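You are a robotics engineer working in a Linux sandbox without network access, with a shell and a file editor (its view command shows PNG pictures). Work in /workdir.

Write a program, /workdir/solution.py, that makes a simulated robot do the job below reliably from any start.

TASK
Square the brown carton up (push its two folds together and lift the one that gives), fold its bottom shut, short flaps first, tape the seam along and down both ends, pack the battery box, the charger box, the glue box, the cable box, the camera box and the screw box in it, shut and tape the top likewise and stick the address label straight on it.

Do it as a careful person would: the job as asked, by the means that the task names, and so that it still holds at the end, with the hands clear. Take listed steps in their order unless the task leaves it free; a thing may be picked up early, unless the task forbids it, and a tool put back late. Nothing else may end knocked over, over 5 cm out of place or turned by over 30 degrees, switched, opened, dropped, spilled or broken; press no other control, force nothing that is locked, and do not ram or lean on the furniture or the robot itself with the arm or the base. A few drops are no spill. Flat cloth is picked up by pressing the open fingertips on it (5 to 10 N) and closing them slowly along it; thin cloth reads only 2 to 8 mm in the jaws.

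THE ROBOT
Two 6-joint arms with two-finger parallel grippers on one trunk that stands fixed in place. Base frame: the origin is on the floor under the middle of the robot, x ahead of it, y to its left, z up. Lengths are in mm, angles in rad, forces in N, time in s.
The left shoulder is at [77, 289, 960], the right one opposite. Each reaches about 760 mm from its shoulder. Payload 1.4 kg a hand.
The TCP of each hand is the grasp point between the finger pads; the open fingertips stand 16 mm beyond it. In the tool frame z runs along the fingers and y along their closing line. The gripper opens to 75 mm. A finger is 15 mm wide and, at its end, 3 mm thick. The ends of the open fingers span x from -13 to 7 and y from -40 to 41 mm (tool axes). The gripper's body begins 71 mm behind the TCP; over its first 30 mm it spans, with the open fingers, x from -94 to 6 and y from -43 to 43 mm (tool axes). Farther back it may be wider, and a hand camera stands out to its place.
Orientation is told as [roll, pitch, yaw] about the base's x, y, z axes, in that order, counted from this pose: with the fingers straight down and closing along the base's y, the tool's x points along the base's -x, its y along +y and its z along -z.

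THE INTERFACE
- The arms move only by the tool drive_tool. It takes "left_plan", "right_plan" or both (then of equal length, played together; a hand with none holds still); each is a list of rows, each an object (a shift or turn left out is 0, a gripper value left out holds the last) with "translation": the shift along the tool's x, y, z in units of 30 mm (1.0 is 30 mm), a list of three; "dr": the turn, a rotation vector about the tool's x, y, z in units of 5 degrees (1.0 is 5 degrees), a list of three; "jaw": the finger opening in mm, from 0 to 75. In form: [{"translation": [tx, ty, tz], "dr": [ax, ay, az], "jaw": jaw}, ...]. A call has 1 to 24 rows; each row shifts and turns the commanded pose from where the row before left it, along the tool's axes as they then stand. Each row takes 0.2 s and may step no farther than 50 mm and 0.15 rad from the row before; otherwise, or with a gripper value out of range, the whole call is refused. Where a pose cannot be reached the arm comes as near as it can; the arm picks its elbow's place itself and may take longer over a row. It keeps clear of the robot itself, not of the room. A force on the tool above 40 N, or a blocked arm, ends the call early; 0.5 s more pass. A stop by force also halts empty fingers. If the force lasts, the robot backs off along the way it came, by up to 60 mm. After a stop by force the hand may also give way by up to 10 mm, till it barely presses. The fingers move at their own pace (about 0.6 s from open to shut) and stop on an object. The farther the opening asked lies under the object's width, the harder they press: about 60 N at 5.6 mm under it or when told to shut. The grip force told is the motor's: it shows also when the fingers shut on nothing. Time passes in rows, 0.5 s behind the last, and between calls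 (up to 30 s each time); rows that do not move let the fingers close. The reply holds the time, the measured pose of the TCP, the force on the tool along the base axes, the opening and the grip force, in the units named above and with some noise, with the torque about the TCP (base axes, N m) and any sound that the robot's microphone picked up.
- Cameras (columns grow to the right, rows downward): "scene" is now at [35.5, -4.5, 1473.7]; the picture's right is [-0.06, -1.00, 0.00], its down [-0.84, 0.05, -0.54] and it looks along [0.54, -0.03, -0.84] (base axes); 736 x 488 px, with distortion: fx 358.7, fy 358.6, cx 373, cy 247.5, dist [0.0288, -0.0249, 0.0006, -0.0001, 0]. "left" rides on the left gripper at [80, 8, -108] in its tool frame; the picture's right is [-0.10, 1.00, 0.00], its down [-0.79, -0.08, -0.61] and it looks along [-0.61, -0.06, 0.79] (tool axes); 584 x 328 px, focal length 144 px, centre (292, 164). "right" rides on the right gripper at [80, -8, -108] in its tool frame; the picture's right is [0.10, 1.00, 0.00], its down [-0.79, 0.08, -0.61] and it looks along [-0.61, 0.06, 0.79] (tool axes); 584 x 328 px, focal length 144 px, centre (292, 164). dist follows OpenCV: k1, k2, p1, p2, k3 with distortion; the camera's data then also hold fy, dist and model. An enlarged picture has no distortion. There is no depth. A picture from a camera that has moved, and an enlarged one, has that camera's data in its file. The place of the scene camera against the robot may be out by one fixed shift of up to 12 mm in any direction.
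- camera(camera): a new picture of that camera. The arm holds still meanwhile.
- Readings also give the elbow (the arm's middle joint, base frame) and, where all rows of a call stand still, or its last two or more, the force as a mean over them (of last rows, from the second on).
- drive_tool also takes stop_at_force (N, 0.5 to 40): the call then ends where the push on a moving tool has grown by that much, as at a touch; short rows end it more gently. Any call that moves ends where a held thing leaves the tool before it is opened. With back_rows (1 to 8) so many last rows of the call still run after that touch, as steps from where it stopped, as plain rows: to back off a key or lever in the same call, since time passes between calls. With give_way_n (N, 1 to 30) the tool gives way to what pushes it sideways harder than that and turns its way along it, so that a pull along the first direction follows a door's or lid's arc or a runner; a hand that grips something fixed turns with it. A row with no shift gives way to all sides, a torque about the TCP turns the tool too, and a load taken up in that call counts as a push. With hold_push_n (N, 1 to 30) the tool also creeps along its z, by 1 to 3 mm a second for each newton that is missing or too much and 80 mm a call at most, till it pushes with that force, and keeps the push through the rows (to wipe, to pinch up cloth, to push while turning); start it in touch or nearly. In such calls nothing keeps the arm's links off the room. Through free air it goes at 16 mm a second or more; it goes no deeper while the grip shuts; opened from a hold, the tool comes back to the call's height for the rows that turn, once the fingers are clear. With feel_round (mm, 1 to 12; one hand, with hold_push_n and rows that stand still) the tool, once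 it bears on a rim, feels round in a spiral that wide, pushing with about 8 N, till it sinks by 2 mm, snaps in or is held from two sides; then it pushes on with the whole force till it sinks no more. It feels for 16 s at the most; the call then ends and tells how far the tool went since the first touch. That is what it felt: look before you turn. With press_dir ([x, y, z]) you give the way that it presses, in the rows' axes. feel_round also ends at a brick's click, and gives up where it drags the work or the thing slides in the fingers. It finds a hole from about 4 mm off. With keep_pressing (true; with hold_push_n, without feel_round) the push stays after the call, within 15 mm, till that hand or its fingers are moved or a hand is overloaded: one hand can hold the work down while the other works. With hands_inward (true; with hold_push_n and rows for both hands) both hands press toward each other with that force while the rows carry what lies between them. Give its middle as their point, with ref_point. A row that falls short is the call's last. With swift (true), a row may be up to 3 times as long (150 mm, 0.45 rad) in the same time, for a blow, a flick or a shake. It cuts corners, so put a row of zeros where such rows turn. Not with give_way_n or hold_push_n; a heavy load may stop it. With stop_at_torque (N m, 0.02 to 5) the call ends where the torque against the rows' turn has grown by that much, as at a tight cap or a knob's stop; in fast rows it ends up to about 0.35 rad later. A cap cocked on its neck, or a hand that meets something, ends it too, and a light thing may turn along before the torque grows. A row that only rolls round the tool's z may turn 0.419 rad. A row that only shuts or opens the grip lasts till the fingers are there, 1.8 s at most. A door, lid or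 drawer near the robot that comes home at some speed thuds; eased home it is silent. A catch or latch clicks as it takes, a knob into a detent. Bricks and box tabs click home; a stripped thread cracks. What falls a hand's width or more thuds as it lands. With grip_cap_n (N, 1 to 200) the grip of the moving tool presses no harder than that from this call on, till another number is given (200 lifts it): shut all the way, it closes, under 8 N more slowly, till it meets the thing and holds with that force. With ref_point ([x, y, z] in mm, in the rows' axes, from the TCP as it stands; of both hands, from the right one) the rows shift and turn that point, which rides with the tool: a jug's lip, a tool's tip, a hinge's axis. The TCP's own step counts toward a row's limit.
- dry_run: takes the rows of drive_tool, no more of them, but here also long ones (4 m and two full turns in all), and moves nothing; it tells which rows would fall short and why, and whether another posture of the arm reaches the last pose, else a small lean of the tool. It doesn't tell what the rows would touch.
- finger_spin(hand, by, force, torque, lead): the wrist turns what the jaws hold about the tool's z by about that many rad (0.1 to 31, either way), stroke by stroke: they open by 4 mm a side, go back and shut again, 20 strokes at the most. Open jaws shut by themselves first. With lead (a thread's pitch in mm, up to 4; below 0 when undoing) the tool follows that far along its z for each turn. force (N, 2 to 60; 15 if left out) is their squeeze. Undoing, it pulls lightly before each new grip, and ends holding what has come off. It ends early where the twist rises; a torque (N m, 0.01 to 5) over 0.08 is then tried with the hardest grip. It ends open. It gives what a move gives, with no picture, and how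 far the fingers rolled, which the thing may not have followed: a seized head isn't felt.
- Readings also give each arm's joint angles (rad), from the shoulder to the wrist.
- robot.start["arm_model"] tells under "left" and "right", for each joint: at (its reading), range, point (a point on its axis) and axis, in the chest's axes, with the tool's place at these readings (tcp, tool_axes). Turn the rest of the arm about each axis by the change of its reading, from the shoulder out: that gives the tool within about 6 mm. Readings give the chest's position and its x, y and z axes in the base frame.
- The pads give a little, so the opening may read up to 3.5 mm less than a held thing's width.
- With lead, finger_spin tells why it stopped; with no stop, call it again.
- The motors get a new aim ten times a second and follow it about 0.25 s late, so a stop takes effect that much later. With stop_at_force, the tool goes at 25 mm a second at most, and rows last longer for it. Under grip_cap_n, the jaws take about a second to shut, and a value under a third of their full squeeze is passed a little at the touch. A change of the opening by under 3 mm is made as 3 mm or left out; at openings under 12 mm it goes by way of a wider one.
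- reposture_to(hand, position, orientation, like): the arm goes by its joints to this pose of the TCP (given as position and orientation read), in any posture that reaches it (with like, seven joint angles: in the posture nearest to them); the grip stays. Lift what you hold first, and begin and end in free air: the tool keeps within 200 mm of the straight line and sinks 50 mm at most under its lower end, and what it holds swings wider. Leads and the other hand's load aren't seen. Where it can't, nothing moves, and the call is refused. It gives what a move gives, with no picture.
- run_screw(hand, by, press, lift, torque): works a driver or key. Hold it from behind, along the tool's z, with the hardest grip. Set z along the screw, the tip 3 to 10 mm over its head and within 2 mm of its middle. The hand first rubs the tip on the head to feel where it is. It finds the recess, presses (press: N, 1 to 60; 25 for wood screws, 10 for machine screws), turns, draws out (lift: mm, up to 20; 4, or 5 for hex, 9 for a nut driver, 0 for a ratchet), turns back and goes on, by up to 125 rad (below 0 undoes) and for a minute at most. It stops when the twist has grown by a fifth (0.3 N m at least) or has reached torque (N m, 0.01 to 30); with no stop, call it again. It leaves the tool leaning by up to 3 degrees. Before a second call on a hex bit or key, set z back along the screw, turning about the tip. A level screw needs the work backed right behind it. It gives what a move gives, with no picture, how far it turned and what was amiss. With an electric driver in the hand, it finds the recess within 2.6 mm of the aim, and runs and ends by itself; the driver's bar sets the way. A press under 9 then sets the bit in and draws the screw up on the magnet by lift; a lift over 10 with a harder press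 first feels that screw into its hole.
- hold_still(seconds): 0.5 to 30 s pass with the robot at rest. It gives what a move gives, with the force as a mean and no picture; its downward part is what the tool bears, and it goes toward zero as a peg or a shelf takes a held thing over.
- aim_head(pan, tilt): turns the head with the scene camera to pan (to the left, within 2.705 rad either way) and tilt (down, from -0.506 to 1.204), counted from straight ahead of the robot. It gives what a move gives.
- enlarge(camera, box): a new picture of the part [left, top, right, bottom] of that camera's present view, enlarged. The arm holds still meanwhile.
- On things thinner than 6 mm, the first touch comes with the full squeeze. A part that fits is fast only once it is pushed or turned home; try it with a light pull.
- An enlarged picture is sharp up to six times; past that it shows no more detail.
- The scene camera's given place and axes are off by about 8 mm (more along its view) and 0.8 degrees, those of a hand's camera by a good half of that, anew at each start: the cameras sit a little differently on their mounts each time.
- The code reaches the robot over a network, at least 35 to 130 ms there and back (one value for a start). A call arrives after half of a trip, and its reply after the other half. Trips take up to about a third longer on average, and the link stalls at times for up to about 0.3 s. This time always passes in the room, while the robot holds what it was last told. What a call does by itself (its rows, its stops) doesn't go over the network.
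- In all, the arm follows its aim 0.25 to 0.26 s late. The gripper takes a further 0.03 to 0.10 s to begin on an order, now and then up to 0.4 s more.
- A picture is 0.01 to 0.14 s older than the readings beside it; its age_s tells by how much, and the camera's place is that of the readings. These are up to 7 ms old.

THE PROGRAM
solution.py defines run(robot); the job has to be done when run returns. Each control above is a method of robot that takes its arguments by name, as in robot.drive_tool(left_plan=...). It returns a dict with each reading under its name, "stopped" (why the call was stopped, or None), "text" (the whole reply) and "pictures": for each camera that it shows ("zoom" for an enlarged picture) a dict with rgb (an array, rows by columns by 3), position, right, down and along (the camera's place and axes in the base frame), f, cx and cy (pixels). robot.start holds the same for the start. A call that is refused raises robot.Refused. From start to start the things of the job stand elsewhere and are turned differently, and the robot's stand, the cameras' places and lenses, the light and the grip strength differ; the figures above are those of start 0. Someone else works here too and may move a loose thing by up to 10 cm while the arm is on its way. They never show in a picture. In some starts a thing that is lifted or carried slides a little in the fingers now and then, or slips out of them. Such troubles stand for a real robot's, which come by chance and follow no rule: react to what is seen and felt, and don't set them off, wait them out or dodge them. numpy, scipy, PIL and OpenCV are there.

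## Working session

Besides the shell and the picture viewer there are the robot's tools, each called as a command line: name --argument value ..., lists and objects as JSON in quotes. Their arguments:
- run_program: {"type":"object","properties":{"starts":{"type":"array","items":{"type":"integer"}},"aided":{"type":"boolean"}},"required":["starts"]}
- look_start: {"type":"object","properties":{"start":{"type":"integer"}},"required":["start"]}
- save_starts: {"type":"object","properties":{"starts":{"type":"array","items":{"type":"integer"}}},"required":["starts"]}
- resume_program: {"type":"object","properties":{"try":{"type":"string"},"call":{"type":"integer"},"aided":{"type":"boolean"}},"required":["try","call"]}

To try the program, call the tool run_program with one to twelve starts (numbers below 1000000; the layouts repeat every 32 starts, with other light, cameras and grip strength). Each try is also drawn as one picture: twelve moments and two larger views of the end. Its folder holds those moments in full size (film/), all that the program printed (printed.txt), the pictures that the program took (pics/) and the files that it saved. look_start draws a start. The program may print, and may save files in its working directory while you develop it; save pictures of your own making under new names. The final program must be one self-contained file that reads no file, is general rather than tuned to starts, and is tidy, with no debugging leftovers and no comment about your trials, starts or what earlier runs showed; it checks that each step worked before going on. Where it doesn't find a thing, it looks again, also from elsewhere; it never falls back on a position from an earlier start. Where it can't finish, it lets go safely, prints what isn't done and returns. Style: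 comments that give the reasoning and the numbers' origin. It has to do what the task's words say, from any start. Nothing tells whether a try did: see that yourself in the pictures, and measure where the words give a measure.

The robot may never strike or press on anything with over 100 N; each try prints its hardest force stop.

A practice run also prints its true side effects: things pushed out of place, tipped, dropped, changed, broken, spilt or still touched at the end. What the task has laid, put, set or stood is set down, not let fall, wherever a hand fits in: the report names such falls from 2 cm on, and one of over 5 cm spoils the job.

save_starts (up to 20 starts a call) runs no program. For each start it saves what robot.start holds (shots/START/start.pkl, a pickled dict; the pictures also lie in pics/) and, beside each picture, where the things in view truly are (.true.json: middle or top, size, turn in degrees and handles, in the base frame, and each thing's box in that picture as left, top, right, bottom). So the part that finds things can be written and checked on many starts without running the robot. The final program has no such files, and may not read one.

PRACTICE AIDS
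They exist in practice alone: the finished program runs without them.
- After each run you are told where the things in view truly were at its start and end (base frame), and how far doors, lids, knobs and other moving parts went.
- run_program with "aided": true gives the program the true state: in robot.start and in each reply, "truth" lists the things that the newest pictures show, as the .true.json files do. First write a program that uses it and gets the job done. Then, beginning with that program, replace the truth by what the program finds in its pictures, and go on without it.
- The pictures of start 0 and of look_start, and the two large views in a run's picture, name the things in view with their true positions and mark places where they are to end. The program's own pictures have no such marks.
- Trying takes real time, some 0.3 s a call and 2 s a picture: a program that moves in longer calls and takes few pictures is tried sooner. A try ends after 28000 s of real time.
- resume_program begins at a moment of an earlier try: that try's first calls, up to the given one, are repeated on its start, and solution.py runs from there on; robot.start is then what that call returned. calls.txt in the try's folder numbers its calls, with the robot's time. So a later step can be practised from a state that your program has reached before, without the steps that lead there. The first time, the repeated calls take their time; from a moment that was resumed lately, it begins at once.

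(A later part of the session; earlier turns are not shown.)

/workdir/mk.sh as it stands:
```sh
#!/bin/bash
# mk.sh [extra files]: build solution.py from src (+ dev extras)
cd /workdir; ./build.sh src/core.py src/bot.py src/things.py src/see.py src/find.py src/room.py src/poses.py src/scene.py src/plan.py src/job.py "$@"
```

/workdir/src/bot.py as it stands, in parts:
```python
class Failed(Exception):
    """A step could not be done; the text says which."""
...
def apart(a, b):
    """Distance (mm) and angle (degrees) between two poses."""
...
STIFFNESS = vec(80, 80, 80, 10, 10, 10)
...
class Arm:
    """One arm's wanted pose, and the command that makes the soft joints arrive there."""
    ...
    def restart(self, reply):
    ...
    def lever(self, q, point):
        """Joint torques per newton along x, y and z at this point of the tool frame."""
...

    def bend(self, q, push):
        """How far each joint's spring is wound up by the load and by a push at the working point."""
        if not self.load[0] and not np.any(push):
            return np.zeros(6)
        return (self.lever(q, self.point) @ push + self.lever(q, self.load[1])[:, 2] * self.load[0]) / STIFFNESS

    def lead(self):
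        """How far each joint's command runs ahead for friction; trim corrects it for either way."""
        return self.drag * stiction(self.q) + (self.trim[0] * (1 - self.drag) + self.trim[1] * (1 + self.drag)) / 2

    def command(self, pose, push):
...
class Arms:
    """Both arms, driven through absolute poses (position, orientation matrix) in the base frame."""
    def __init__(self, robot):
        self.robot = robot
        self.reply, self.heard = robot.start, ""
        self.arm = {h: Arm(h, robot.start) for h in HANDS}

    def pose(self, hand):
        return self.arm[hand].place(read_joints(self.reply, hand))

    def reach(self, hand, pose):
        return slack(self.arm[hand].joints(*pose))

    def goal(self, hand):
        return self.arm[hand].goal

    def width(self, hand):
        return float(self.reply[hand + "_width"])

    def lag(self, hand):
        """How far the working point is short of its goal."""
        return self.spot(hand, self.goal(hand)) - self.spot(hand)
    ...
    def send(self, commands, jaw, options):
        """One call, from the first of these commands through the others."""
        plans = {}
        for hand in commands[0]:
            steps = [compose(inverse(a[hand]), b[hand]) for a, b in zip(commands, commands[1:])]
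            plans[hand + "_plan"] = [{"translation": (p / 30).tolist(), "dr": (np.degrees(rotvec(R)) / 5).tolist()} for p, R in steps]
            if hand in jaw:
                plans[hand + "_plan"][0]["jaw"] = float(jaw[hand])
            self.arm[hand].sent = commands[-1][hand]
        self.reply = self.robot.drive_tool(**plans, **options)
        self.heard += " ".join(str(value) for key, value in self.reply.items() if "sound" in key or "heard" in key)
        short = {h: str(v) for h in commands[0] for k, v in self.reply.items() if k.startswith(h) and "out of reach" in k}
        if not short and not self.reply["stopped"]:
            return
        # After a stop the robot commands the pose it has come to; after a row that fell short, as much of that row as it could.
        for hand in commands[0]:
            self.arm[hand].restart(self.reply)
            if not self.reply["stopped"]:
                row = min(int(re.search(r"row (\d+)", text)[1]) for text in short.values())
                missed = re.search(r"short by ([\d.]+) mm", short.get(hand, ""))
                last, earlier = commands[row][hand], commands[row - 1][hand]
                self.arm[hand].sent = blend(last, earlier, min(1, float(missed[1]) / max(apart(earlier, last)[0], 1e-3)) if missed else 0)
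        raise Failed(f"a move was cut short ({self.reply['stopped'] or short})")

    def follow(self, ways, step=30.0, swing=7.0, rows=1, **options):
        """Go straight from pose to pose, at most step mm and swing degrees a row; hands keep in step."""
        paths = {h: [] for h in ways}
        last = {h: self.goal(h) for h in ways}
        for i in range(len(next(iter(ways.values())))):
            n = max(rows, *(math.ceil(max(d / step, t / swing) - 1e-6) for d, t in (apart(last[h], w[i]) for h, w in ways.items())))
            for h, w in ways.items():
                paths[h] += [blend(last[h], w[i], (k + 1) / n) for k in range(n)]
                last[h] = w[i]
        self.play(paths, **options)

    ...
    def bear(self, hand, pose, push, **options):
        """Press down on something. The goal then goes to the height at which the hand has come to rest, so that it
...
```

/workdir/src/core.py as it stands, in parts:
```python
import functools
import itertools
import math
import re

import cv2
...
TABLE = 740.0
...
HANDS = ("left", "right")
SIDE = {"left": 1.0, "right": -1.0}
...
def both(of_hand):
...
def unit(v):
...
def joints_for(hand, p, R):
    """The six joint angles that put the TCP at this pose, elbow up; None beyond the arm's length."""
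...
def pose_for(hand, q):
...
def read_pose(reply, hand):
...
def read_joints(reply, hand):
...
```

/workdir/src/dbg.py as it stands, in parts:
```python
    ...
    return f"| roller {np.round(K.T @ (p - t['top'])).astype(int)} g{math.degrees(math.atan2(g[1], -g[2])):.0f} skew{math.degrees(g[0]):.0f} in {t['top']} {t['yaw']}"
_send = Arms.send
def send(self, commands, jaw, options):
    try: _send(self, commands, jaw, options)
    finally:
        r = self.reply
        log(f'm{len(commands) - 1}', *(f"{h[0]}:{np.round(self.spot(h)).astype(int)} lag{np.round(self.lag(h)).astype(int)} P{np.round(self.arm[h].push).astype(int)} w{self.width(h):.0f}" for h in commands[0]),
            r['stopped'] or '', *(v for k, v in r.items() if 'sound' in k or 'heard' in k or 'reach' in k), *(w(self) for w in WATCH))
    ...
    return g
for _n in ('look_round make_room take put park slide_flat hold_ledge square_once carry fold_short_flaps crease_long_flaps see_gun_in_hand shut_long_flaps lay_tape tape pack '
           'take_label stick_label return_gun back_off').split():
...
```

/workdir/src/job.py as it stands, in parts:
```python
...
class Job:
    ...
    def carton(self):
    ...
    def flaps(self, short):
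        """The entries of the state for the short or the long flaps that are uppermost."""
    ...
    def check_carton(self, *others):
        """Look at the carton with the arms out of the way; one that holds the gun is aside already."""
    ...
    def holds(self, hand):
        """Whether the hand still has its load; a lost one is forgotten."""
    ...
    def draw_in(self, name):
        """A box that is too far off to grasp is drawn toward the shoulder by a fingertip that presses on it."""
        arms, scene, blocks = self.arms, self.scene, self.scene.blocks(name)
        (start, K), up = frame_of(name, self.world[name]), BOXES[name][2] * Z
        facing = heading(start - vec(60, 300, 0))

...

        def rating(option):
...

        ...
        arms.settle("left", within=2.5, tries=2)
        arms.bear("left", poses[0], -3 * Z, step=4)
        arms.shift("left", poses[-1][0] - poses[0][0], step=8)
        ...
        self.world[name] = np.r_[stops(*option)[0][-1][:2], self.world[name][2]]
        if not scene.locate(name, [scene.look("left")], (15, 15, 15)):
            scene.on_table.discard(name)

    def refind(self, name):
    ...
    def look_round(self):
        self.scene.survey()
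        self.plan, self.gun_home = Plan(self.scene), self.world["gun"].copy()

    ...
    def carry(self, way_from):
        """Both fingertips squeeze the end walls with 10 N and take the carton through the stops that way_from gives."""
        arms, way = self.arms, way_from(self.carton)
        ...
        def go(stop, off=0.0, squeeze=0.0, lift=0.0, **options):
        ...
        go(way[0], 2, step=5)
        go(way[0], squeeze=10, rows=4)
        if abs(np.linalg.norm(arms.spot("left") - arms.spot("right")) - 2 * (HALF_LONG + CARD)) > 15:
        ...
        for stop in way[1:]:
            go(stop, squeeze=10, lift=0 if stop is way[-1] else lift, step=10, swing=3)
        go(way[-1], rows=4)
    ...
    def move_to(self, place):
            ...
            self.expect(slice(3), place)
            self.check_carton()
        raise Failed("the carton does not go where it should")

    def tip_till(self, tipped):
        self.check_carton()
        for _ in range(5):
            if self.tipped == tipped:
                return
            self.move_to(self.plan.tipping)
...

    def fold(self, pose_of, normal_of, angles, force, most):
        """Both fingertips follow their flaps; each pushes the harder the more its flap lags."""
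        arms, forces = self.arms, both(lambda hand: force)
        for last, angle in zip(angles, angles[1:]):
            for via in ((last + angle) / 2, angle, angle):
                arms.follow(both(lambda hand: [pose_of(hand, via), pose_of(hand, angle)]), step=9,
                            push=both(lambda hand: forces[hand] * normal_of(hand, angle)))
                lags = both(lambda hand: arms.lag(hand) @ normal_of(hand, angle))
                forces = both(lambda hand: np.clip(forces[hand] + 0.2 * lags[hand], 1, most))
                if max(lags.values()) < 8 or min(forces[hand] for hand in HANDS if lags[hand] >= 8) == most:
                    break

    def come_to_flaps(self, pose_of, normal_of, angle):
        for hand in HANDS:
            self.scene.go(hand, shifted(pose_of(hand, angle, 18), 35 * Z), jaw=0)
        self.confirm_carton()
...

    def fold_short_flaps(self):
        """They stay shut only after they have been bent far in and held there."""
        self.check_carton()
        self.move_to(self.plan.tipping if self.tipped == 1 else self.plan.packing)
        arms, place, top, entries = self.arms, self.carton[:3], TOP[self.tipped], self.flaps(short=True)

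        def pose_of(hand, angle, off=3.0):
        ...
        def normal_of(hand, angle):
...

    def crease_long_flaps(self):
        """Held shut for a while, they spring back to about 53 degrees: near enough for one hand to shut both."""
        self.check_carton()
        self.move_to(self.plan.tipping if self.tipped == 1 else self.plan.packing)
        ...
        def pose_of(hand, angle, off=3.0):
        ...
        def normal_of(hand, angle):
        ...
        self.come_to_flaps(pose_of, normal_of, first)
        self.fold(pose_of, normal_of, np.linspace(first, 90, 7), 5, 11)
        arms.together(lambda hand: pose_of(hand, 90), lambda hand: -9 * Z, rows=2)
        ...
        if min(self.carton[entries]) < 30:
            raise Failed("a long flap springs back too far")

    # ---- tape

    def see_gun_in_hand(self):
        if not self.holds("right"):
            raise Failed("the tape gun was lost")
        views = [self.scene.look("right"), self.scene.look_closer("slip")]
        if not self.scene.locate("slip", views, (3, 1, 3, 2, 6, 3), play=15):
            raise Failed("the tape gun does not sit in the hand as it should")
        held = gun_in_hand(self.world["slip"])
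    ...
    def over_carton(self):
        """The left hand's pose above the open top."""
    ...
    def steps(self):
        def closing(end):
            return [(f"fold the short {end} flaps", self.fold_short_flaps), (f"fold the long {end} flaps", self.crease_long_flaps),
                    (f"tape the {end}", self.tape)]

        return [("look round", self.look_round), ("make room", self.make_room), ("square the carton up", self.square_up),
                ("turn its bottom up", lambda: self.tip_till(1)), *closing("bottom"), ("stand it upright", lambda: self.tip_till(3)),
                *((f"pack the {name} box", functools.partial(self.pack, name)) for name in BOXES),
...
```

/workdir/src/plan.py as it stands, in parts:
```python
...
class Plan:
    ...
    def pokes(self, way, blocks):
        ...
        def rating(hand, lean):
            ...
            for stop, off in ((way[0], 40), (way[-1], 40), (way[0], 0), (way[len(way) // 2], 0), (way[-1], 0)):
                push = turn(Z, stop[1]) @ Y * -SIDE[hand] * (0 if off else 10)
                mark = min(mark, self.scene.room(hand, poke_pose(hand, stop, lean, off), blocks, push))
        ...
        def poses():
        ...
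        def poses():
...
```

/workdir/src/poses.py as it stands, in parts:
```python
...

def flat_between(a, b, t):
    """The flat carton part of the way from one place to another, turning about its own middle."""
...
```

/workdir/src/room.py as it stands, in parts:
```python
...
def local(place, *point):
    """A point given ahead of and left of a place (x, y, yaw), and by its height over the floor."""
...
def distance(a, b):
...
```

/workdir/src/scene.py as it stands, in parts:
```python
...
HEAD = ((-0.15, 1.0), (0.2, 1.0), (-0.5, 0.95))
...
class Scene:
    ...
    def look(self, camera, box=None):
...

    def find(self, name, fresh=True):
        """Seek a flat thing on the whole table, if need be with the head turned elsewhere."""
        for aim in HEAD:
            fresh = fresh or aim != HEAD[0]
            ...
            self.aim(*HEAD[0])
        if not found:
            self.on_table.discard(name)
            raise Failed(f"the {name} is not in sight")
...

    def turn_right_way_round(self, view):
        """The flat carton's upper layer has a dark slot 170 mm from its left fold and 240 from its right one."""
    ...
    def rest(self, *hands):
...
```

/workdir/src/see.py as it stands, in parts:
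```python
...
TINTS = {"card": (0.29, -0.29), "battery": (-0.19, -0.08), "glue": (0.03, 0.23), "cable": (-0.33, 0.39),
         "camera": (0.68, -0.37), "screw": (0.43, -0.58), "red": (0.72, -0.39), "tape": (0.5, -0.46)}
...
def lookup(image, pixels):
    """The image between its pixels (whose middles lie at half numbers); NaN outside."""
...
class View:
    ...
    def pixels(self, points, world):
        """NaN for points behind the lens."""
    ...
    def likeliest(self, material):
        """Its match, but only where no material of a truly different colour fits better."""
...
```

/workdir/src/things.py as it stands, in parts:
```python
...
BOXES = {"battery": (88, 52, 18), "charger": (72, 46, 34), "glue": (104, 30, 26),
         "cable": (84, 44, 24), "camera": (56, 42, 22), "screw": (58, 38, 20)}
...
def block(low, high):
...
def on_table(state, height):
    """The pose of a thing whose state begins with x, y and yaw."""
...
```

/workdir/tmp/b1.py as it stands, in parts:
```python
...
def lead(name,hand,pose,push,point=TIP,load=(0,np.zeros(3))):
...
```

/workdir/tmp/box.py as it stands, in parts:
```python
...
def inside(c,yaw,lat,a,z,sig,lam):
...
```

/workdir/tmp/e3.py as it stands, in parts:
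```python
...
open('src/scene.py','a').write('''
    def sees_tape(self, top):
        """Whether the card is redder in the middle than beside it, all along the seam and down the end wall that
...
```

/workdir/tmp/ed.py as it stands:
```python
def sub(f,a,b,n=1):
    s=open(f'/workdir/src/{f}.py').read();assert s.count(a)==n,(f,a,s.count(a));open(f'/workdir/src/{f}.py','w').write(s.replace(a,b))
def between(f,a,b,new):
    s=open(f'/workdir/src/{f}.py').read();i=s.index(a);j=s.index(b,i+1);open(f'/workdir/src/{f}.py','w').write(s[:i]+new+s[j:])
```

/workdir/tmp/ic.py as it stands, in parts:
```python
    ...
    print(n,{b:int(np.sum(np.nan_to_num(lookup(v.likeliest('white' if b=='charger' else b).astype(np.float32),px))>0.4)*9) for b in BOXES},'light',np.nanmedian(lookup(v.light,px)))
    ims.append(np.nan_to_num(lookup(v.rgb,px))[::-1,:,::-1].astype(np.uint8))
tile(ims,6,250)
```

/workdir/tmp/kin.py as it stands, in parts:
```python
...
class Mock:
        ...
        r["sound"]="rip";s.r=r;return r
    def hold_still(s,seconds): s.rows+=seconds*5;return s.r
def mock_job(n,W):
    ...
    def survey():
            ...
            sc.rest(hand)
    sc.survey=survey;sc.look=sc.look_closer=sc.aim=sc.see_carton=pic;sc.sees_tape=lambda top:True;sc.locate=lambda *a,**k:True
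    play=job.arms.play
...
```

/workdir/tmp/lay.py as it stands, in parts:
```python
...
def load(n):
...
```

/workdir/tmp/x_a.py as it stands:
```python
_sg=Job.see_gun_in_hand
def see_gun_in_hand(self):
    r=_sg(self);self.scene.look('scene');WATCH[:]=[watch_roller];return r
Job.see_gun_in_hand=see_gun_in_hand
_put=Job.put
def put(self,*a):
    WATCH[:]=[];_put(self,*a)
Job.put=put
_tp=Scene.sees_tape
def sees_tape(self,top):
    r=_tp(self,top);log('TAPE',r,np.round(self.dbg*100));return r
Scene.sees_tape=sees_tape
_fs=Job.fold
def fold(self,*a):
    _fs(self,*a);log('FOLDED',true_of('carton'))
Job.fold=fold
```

View /workdir/tmp/t.png

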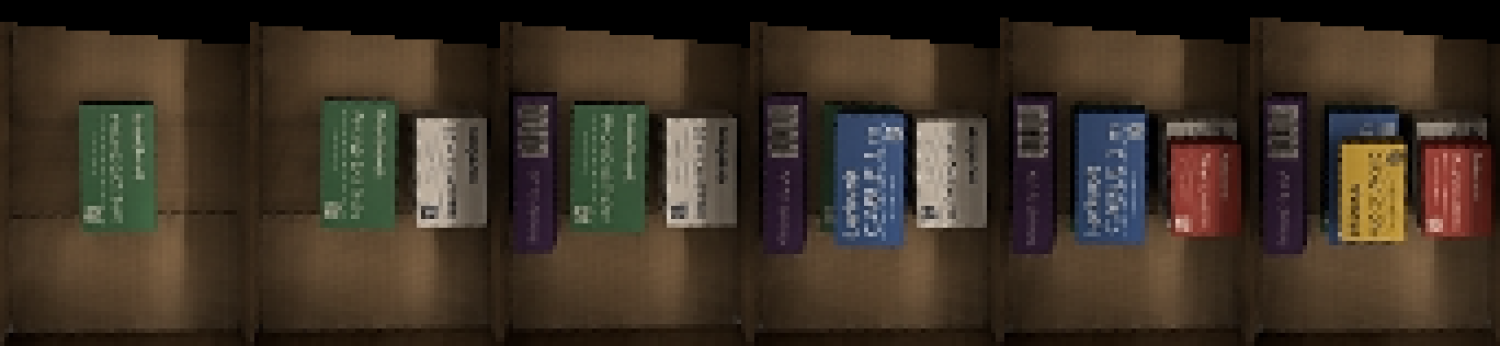

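```bash
cd /workdir; cp -r src tmp/src_ctx10; cat > tmp/e1.py <<'E'
exec(open('/workdir/tmp/ed.py').read())
sub('core','import re\n','')
between('bot','    def bend(self, q, push):','    def lead(self):','''    def bend(self, q, push):
        """How far each joint's spring is wound up by the load and by a push at the working point. The robot takes an
        arm for blocked that stays 0.25 rad or 100 mm behind its command, so the push is kept a good way below that."""
        wound = self.lever(q, self.load[1])[:, 2] * self.load[0] / STIFFNESS if self.load[0] else np.zeros(6)
        if np.any(push):
            pushing = self.lever(q, self.point) @ push / STIFFNESS
            wound += pushing / max(1, np.abs(pushing).max() / 0.18, apart(pose_for(self.hand, q), pose_for(self.hand, q + pushing))[0] / 80)
        return wound

''')
sub('bot','''        self.arm = {h: Arm(h, robot.start) for h in HANDS}
''','''        self.arm = {h: Arm(h, robot.start) for h in HANDS}

    def start_afresh(self):
        """The rows count from the commanded pose, which a stop leaves only roughly known. A move by the joints to
        where the hand is (a little off, if that is too near the robot's stand) makes it known again."""
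        for hand, arm in self.arm.items():
            p, R = read_pose(self.reply, hand)
            for away in (0, 15, 40):
                with contextlib.suppress(self.robot.Refused):
                    self.reply = self.robot.reposture_to(hand=hand, position=(p + away * unit(X + Z)).tolist(),
                                                         orientation=self.reply[hand + "_orientation"], like=self.reply[hand + "_joint angles"])
                    p = p + away * unit(X + Z)
                    break
            arm.restart(self.reply)
            arm.sent = p, R
''')
between('bot','        short = {h: str(v)','    def follow(','''        trouble = self.reply["stopped"] or " ".join(str(value) for key, value in self.reply.items() if "out of reach" in key)
        if trouble:
            self.start_afresh()
            raise Failed(f"a move was cut short ({trouble})")

''')
sub('core','import functools\n','import contextlib\nimport functools\n')
sub('job','''        self.scene.survey()
''','''        self.arms.start_afresh()
        self.scene.survey()
''')
sub('job','arms.bear("left", poses[0], -3 * Z, step=4)','arms.bear("left", poses[0], -4.5 * Z, step=4)')
# squeeze
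sub('job','"""Both fingertips squeeze the end walls with 10 N and take the carton through the stops that way_from gives."""',
 '"""Both fingertips squeeze the end walls and take the carton through the stops that way_from gives."""')
sub('job','go(way[0], squeeze=10, rows=4)','go(way[0], squeeze=squeeze_for(way), rows=4)')
sub('job','go(stop, squeeze=10, lift','go(stop, squeeze=squeeze_for(way), lift')
sub('plan','-SIDE[hand] * (0 if off else 10)','-SIDE[hand] * (0 if off else squeeze_for(way))',2)
sub('poses','def flat_between(','''def squeeze_for(way):
    """Newtons on each end wall: turning the carton over in the air needs more than shifting it."""
    return 10.0 if way[-1][2] else 8.0


def flat_between(''')
# flaps
between('job','    def fold(self, pose_of','    def come_to_flaps','''    def fold(self, pose_of, normal_of, angles, force, most):
        """Both fingertips follow their flaps; each pushes the harder the more its flap lags."""
        arms, forces = self.arms, both(lambda hand: force)
        for last, angle in zip(angles, angles[1:]):
            for via in ((last + angle) / 2, angle, angle):
                arms.follow(both(lambda hand: [pose_of(hand, via), pose_of(hand, angle)]), step=9,
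                            push=both(lambda hand: forces[hand] * normal_of(hand, angle)))
                lags = both(lambda hand: arms.lag(hand) @ normal_of(hand, angle))
                forces = both(lambda hand: np.clip(forces[hand] + 0.2 * lags[hand], 1, most))
                if max(lags.values()) < 8:
                    break
            if max(lags.values()) > 25:
                raise Failed("a flap does not give")

''')
between('job','    def fold_short_flaps(self):','        arms, place, top, entries','''    def fold_short_flaps(self):
        """They stay shut only after they have been bent far in and held there."""
''')
between('job','    def crease_long_flaps(self):','        arms, place, top, entries','''    def crease_long_flaps(self):
        """Held shut for a while, they spring back to about 53 degrees: near enough for one hand to shut both."""
''')
sub('job','np.linspace(first, 90, 7), 5, 11)','np.linspace(first, 90, 7), 5, 8)')
sub('job','''            raise Failed("a long flap springs back too far")
''','''            raise Failed("a long flap springs back too far")

    def fold_flaps(self):
        """A short flap that stands a few degrees too high jams the long ones, so a second try begins with it too."""
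        self.check_carton()
        self.move_to(self.plan.tipping if self.tipped == 1 else self.plan.packing)
        if self.carton[self.flaps(short=False)].max() < 25:
            self.fold_short_flaps()
        self.crease_long_flaps()
''')
between('job','            return [(f"fold the short {end}','\n        return [("look round"','''            return [(f"fold the {end} flaps", self.fold_flaps), (f"tape the {end}", self.tape)]
''')
# in-carton check
between('scene','    def find(self, name, fresh=True):','        for aim in HEAD:','''    def seek(self, name, fresh=True):
        """Seek a flat thing on the whole table, if need be with the head turned elsewhere."""
''')
between('scene','        if not found:\n            self.on_table.discard','    def turn_right_way_round','''        self.on_table = self.on_table | {name} if found else self.on_table - {name}
        return found

    def find(self, name, fresh=True):
        if not self.seek(name, fresh):
            raise Failed(f"the {name} is not in sight")

''')
sub('scene','''    def sees_tape(self, top):''','''    def sees_inside(self, name):
        """Whether the left hand, over the open carton, sees that box's colour on 6 square cm of its inside."""
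        view, tints = self.look("left"), {kind: TINTS.get(kind, (0.05, -0.04)) for kind in (*BOXES, "card")}
        spots = np.array([[local(self.world["carton"], a, b, TABLE + 30) for a in range(-80, 81, 3)] for b in range(-100, 101, 3)])
        seen = lookup(view.tint, view.pixels(spots, self.world))
        off = {kind: np.linalg.norm(seen - tint, axis=2) for kind, tint in tints.items()}
        return np.sum(off[name] <= np.minimum(0.2, np.min(list(off.values()), axis=0))) * 3 ** 2 > 600

    def sees_tape(self, top):''')
sub('job','''        self.check_carton()
        if self.holds("left") and distance(self.carton, self.plan.packing) > 14:
''','''        self.check_carton()
        if name not in scene.on_table and not self.holds("left"):
            # It has slipped out of the fingers, maybe over the carton.
            scene.go("left", self.over_carton())
            if scene.sees_inside(name):
                return self.packed.add(name)
        if self.holds("left") and distance(self.carton, self.plan.packing) > 14:
''')
sub('job','''        scene.look("left")

    # ---- label''','''        if not scene.sees_inside(name):
            scene.rest()
            if scene.seek(name):
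                self.packed.remove(name)
                raise Failed("the box lies on the table")

    # ---- label''')
E
python3 tmp/e1.py; python3 - <<'E'
import re
s=open('/workdir/tmp/ic.py').read()
s=s.replace("    ims.append(","""    tints={kind: TINTS.get(kind, (0.05, -0.04)) for kind in (*BOXES, "card")};seen=lookup(v.tint,px);off={k:np.linalg.norm(seen-t,axis=2) for k,t in tints.items()}
    print('   ',{b:int(np.sum(off[b]<=np.minimum(.2,np.min(list(off.values()),axis=0)))*9) for b in BOXES})
    ims.append(""")
open('/workdir/tmp/ic.py','w').write(s)
E
python3 tmp/ic.py 068_start0 534 556 578 599 622 642; python3 - <<'E'
import pickle
s=pickle.load(open('/workdir/shots/0/start.pkl','rb'));print({k:type(v) for k,v in s.items() if 'left' in k})
E
```

```text
534 {'battery': 3897, 'charger': 27, 'glue': 0, 'cable': 0, 'camera': 0, 'screw': 0} light 0.47952223
    {'battery': 3789, 'charger': 990, 'glue': 0, 'cable': 0, 'camera': 54, 'screw': 936}
556 {'battery': 4032, 'charger': 1530, 'glue': 0, 'cable': 0, 'camera': 0, 'screw': 0} light 0.5302149
    {'battery': 3897, 'charger': 4779, 'glue': 0, 'cable': 0, 'camera': 18, 'screw': 1062}
578 {'battery': 4014, 'charger': 1458, 'glue': 1827, 'cable': 0, 'camera': 0, 'screw': 0} light 0.50564206
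    {'battery': 3897, 'charger': 5976, 'glue': 2169, 'cable': 0, 'camera': 18, 'screw': 1188}
599 {'battery': 396, 'charger': 1683, 'glue': 1872, 'cable': 3726, 'camera': 0, 'screw': 0} light 0.49670175
    {'battery': 495, 'charger': 5733, 'glue': 3024, 'cable': 3762, 'camera': 45, 'screw': 999}
622 {'battery': 9, 'charger': 108, 'glue': 1872, 'cable': 3699, 'camera': 2322, 'screw': 0} light 0.4550426
    {'battery': 45, 'charger': 2961, 'glue': 3015, 'cable': 3744, 'camera': 2952, 'screw': 981}
642 {'battery': 0, 'charger': 27, 'glue': 1800, 'cable': 945, 'camera': 2169, 'screw': 2745} light 0.48250696
    {'battery': 36, 'charger': 2502, 'glue': 2421, 'cable': 1134, 'camera': 2646, 'screw': 3402}
{'left_position': <class 'list'>, 'left_orientation': <class 'list'>, 'left_contact_force': <class 'list'>, 'left_moment': <class 'list'>, 'left_width': <class 'float'>, 'left_grip_force': <class 'float'>, 'left_joint angles': <class 'list'>, 'left_elbow': <class 'list'>}
```

```bash
cd /workdir; cat > tmp/e1.py <<'E'
exec(open('/workdir/tmp/ed.py').read())
between('scene','        view, tints = self.look("left")','    def sees_tape','''        view = self.look("left")
        spots = np.array([[local(self.world["carton"], a, b, TABLE + 30) for a in range(-80, 81, 3)] for b in range(-110, 111, 3)])
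        like = lookup(view.likeliest(material_of(name)).astype(np.float32), view.pixels(spots, self.world))
        return np.sum(like > 0.4) * 3 ** 2 > 600

''')
between('things','def box_shape(name, state):','    part = block((-length','''def material_of(box):
    return "white" if box == "charger" else box


def box_shape(name, state):
    """The white box shows against the table by its bright top alone, the others by their colour."""
    (length, width, height), material = BOXES[name], material_of(name)
    foot = height if material == "white" else 0
''')
E
python3 tmp/e1.py; python3 - <<'E'
s=open('/workdir/tmp/kin.py').read()
s=s.replace("    def hold_still(s,seconds)","    def reposture_to(s,**k): return s.r\n    def hold_still(s,seconds)").replace("sc.sees_tape=lambda top:True","sc.sees_tape=sc.sees_inside=lambda top:True")
open('/workdir/tmp/kin.py','w').write(s)
s=open('/workdir/src/dbg.py').read()
s=s.replace("""w{self.width(h):.0f}" for h""","""w{self.width(h):.0f}{lead_of(self, h, commands[-1][h])}" for h""")
s=s.replace("_send = Arms.send","""def lead_of(arms, h, sent):
    q = joints_for(h, *sent); d = apart(sent, read_pose(arms.reply, h))[0]
    j = 0 if q is None else np.abs(q - read_joints(arms.reply, h)).max()
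    return f' LEAD{d:.0f}/{j:.2f}' if (d > 78 or j > 0.19) and np.any(arms.arm[h].push) else ''
_send = Arms.send""")
s=s.replace("carry fold_short_flaps","carry draw_in fold_short_flaps")
open('/workdir/src/dbg.py','w').write(s)
E
OMP_NUM_THREADS=1 python3 -W ignore tmp/kin.py 0 19; ./mk.sh src/dbg.py tmp/x_a.py
```

```text
0: near 294 tip [400. -50.   0.] tape [ 440. -105.   44.] pack [400. -50.   0.] sq [ 470. -140.    0.] {'put': 9, 'draw_in': 1, 'slide_flat': 1, 'carry': 7} calls 586 pics 91 T 1246 cpu 18 []
  left cable -3 make_room>park>draw_in (make room)
19: near 234 tip [400. -50.   0.] tape [ 440. -105.   44.] pack [400. -50.   0.] sq [470. -60.   0.] {'put': 6, 'slide_flat': 1, 'carry': 7} calls 544 pics 84 T 1168 cpu 16 []
```

run_program --starts '[0,19,25,26]' --aided true

```text
start 0: the program ran to its end; ended at 1021 s after 576 calls; force stops 0; side effects: none; picture: runs/072_start0/film.png
truly, at the start (base frame, mm): battery box middle [346.0, 21.0, 749.0], turned -77.0 degrees; brown carton inside top [457.0, -125.0, 828.0], turned -102.0 degrees; charger box middle [384.0, 131.0, 757.0], turned -24.0 degrees; glue box middle [626.0, 223.0, 753.0], turned -175.0 degrees; cable box middle [577.0, 56.0, 752.0], turned -111.0 degrees; camera box middle [453.0, 259.0, 751.0], turned 21.0 degrees; screw box middle [490.0, 66.0, 750.0], turned -156.0 degrees; address label middle [674.0, 63.0, 815.0], turned -78.0 degrees; brown carton left bottom flap middle [420.0, -82.0, 749.0], turned to 0.0 degrees (shut 90.0, open 0.0); brown carton front bottom flap middle [409.0, -115.0, 742.0], turned to 0.0 degrees (shut 90.0, open 0.0); brown carton back bottom flap middle [375.0, -282.0, 752.0], turned to 0.0 degrees (shut 90.0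, open 0.0); brown carton left wall middle [508.0, -100.0, 749.0], turned to 2.0 degrees (shut 90.0, open 0.0); brown carton back wall middle [467.0, -300.0, 752.0], turned to 178.0 degrees (shut 90.0, open 0.0); brown carton left top flap middle [596.0, -118.0, 749.0], turned to 0.0 degrees (shut 90.0, open 0.0); label feeder middle [700.0, 68.0, 777.0], turned -78.0 degrees
truly, at the end (base frame, mm): brown carton middle [341.0, -132.0, 876.0], turned -43.0 degrees; battery box middle [489.0, 369.0, 749.0], turned -89.0 degrees; brown carton inside top [401.0, -68.0, 921.0], turned -43.0 degrees; charger box middle [328.0, 385.0, 757.0], turned -90.0 degrees; glue box middle [357.0, 218.0, 753.0], turned -180.0 degrees; cable box middle [340.0, 294.0, 752.0], turned -180.0 degrees; camera box middle [453.0, 259.0, 751.0], turned 21.0 degrees; screw box middle [403.0, 399.0, 750.0], turned -180.0 degrees; address label middle [674.0, 63.0, 815.0], turned -78.0 degrees
truly, parts that move: brown carton left bottom flap turns from 90 (shut) to 0 (open) degrees: 0 at the start, -0.2 to 152.9 on the way, 90 at the end; brown carton front bottom flap turns from 90 (shut) to 0 (open) degrees: 0 at the start, -0.1 to 90.3 on the way, 90.2 at the end; brown carton back bottom flap turns from 90 (shut) to 0 (open) degrees: 0 at the start, 0 to 90.3 on the way, 90.3 at the end; brown carton left wall turns from 90 (shut) to 0 (open) degrees: 2 at the start, 2 to 95.7 on the way, 89.7 at the end; brown carton back wall turns from 90 (shut) to 0 (open) degrees: 178 at the start, 45 to 178 on the way, 90.3 at the end; brown carton left top flap turns from 90 (shut) to 0 (open) degrees: 0 at the start, 0 to 1.1 on the way, 0.9 at the end; brown carton front top flap turns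 from 90 (shut) to 0 (open) degrees: 0 at the start, 0 to 1.4 on the way, 1.1 at the end; brown carton back top flap turns from 90 (shut) to 0 (open) degrees: 0 at the start, -1.4 to 0 on the way, -1.2 at the end
tape the bottom: the tape does not run along the seam and down both ends
tape the bottom: the tape does not run along the seam and down both ends
tape the bottom: the tape does not run along the seam and down both ends
Not done: tape the bottom; stand it upright; pack the battery box; pack the charger box; pack the glue box; pack the cable box; pack the camera box; pack the screw box; fold the top flaps; tape the top; stick the label on

start 19: the program ran to its end; ended at 1518 s after 868 calls; force stops 2, the hardest at 40 N; side effects: none; picture: runs/072_start19/film.png
truly, at the start (base frame, mm): battery box middle [333.0, 139.0, 749.0], turned -29.0 degrees; brown carton inside top [439.0, -35.0, 828.0], turned -75.0 degrees; charger box middle [343.0, 254.0, 757.0], turned -23.0 degrees; glue box middle [514.0, 265.0, 753.0], turned 80.0 degrees; cable box middle [321.0, 376.0, 752.0], turned -53.0 degrees; camera box middle [673.0, 101.0, 751.0], turned -119.0 degrees; screw box middle [441.0, 265.0, 750.0], turned 91.0 degrees; address label middle [633.0, 225.0, 815.0], turned -80.0 degrees; brown carton left bottom flap middle [386.0, -13.0, 749.0], turned to 0.0 degrees (shut 90.0, open 0.0); brown carton front bottom flap middle [391.0, -48.0, 742.0], turned to 0.0 degrees (shut 90.0, open 0.0); brown carton left wall middle [473.0, 11.0, 749.0], turned to 2.0 degrees (shut 90.0, open 0.0); brown carton back bottom flap middle [436.0, -212.0, 752.0], turned to 0.0 degrees (shut 90.0, open 0.0); brown carton back wall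 middle [526.0, -187.0, 752.0], turned to 178.0 degrees (shut 90.0, open 0.0); brown carton left top flap middle [560.0, 34.0, 749.0], turned to 0.0 degrees (shut 90.0, open 0.0); label feeder middle [659.0, 230.0, 777.0], turned -80.0 degrees; brown carton back top flap middle [617.0, -163.0, 752.0], turned to 0.0 degrees (shut 90.0, open 0.0)
truly, at the end (base frame, mm): brown carton middle [495.0, -42.0, 792.0], turned -45.0 degrees; address label middle [407.0, -139.0, 845.0], turned -136.0 degrees
truly, parts that move: brown carton left bottom flap turns from 90 (shut) to 0 (open) degrees: 0 at the start, -0.5 to 158 on the way, 89.7 at the end; brown carton front bottom flap turns from 90 (shut) to 0 (open) degrees: 0 at the start, -1.5 to 90.3 on the way, 90 at the end; brown carton left wall turns from 90 (shut) to 0 (open) degrees: 2 at the start, 2 to 93 on the way, 89.9 at the end; brown carton back bottom flap turns from 90 (shut) to 0 (open) degrees: 0 at the start, -1.1 to 90.3 on the way, 90 at the end; brown carton back wall turns from 90 (shut) to 0 (open) degrees: 178 at the start, 45 to 178 on the way, 90.1 at the end; brown carton left top flap turns from 90 (shut) to 0 (open) degrees: 0 at the start, 0 to 154.1 on the way, 91.1 at the end; brown carton back top flap turns from 90 (shut) to 0 (open) degrees: 0 at the start, 0 to 90.3 on the way, 90.1 at the end; brown carton front top flap turns from 90 (shut) to 0 (open) degrees: 0 at the start, -0.1 to 90.3 on the way, 90.2 at the end
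square the carton up: a move was cut short (stopped in row 6 (right hand): the force on the tool passed its limit at 40 N (the readings are from after the stop); the commanded pose is now the measured one)
square the carton up: a move was cut short (stopped in row 7 (right hand): the force on the tool passed its limit at 40 N (the readings are from after the stop); the commanded pose is now the measured one)
tape the bottom: the tape does not run along the seam and down both ends
The parcel is packed, taped and labelled.

start 25: the program ran to its end; ended at 1373 s after 787 calls; force stops 0; side effects: none; picture: runs/072_start25/film.png
truly, at the start (base frame, mm): battery box middle [387.0, 116.0, 749.0], turned -144.0 degrees; brown carton inside top [445.0, -105.0, 828.0], turned -90.0 degrees; charger box middle [601.0, 267.0, 757.0], turned 140.0 degrees; glue box middle [444.0, 211.0, 753.0], turned -178.0 degrees; cable box middle [515.0, 85.0, 752.0], turned -2.0 degrees; camera box middle [432.0, 336.0, 751.0], turned -15.0 degrees; screw box middle [550.0, 158.0, 750.0], turned -67.0 degrees; address label middle [665.0, 150.0, 815.0], turned -90.0 degrees; brown carton left bottom flap middle [400.0, -70.0, 749.0], turned to 0.0 degrees (shut 90.0, open 0.0); brown carton front bottom flap middle [396.0, -105.0, 742.0], turned to 0.0 degrees (shut 90.0, open 0.0); brown carton left wall middle [490.0, -70.0, 749.0], turned to 2.0 degrees (shut 90.0, open 0.0); brown carton back bottom flap middle [396.0, -275.0, 752.0], turned to 0.0 degrees (shut 90.0, open 0.0); brown carton back wall middle [490.0, -275.0, 752.0], turned to 178.0 degrees (shut 90.0, open 0.0); brown carton left top flap middle [580.0, -70.0, 749.0], turned to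 0.0 degrees (shut 90.0, open 0.0); brown carton front top flap middle [584.0, -105.0, 742.0], turned to 0.0 degrees (shut 90.0, open 0.0); brown carton back top flap middle [584.0, -275.0, 752.0], turned to 0.0 degrees (shut 90.0, open 0.0)
truly, at the end (base frame, mm): brown carton middle [516.0, -40.0, 792.0], turned -53.0 degrees; camera box middle [482.0, -63.0, 790.0], turned -54.0 degrees; address label middle [665.0, 150.0, 815.0], turned -90.0 degrees; red tape gun middle [497.0, -572.0, 769.0], turned 5.0 degrees
truly, parts that move: brown carton left bottom flap turns from 90 (shut) to 0 (open) degrees: 0 at the start, 0 to 153.1 on the way, 89.7 at the end; brown carton front bottom flap turns from 90 (shut) to 0 (open) degrees: 0 at the start, -0.1 to 90.3 on the way, 90 at the end; brown carton left wall turns from 90 (shut) to 0 (open) degrees: 2 at the start, 2 to 93 on the way, 90.3 at the end; brown carton back bottom flap turns from 90 (shut) to 0 (open) degrees: 0 at the start, 0 to 90.3 on the way, 90 at the end; brown carton back wall turns from 90 (shut) to 0 (open) degrees: 178 at the start, 45 to 178 on the way, 89.7 at the end; brown carton left top flap turns from 90 (shut) to 0 (open) degrees: 0 at the start, 0 to 153.9 on the way, 90.4 at the end; brown carton front top flap turns from 90 (shut) to 0 (open) degrees: 0 at the start, 0 to 90.3 on the way, 52.3 at the end; brown carton back top flap turns from 90 (shut) to 0 (open) degrees: 0 at the start, 0 to 90.3 on the way, 52.5 at the end
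make room: a move was cut short (stopped in row 5 (left hand): the held thing left the tool; the commanded pose is now the measured one)
the charger has slipped out
tape the bottom: the tape does not run along the seam and down both ends
tape the top: a move was cut short (stopped in row 4 (left hand): the arm was blocked (hand on something outside); the commanded pose is now the measured one)
tape the top: a move was cut short (stopped in row 1 (left hand): the arm was blocked; the commanded pose is now the measured one)
tape the top: a move was cut short (stopped in row 1 (left hand): the arm was blocked (hand on something outside); the commanded pose is now the measured one)
Not done: tape the top; stick the label on

start 26: the program ran to its end; ended at 1103 s after 627 calls; force stops 0; side effects: none; picture: runs/072_start26/film.png
truly, at the start (base frame, mm): brown carton middle [390.0, -155.0, 742.0], turned -90.0 degrees; battery box middle [256.0, 39.0, 749.0], turned 30.0 degrees; brown carton inside top [345.0, -155.0, 828.0], turned -90.0 degrees; charger box middle [313.0, 295.0, 757.0], turned 63.0 degrees; glue box middle [221.0, 191.0, 753.0], turned -89.0 degrees; cable box middle [287.0, 148.0, 752.0], turned 101.0 degrees; camera box middle [505.0, 207.0, 751.0], turned 126.0 degrees; screw box middle [414.0, 137.0, 750.0], turned -177.0 degrees; address label middle [565.0, 100.0, 815.0], turned -90.0 degrees; brown carton left bottom flap middle [300.0, -120.0, 749.0], turned to 0.0 degrees (shut 90.0, open 0.0); brown carton front bottom flap middle [296.0, -155.0, 742.0], turned to 0.0 degrees (shut 90.0, open 0.0); brown carton left wall middle [390.0, -120.0, 749.0], turned to 2.0 degrees (shut 90.0, open 0.0); brown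 carton left top flap middle [480.0, -120.0, 749.0], turned to 0.0 degrees (shut 90.0, open 0.0); brown carton front top flap middle [484.0, -155.0, 742.0], turned to 0.0 degrees (shut 90.0, open 0.0); brown carton back bottom flap middle [296.0, -325.0, 752.0], turned to 0.0 degrees (shut 90.0, open 0.0); brown carton back wall middle [390.0, -325.0, 752.0], turned to 178.0 degrees (shut 90.0, open 0.0)
truly, at the end (base frame, mm): brown carton middle [478.0, -61.0, 792.0], turned -51.0 degrees; charger box middle [448.0, -78.0, 762.0], turned -51.0 degrees; camera box middle [446.0, -85.0, 790.0], turned 130.0 degrees; address label middle [565.0, 100.0, 815.0], turned -90.0 degrees
truly, parts that move: brown carton left bottom flap turns from 90 (shut) to 0 (open) degrees: 0 at the start, 0 to 159.3 on the way, 89.7 at the end; brown carton front bottom flap turns from 90 (shut) to 0 (open) degrees: 0 at the start, -0.7 to 90.5 on the way, 90 at the end; brown carton left wall turns from 90 (shut) to 0 (open) degrees: 2 at the start, 2 to 93 on the way, 90 at the end; brown carton left top flap turns from 90 (shut) to 0 (open) degrees: 0 at the start, -0.1 to 158.4 on the way, 93.6 at the end; brown carton front top flap turns from 90 (shut) to 0 (open) degrees: 0 at the start, -0.4 to 90.4 on the way, 52.8 at the end; brown carton back bottom flap turns from 90 (shut) to 0 (open) degrees: 0 at the start, -0.9 to 90.5 on the way, 90 at the end; brown carton back wall turns from 90 (shut) to 0 (open) degrees: 178 at the start, 45 to 178 on the way, 90 at the end; brown carton back top flap turns from 90 (shut) to 0 (open) degrees: 0 at the start, 0 to 90.4 on the way, 52.9 at the end
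tape the top: a move was cut short (stopped in row 24 (right hand): the held thing left the tool; the commanded pose is now the measured one)
the gun has slipped out
tape the top: the gun could not be picked up
tape the top: the gun could not be picked up
put the tape gun back: the right hand cannot reach [ 721. -556.  824.]
put the tape gun back: the right hand cannot reach [ 721. -556.  824.]
put the tape gun back: the right hand cannot reach [ 721. -556.  824.]
Not done: tape the top; stick the label on; put the tape gun back
```

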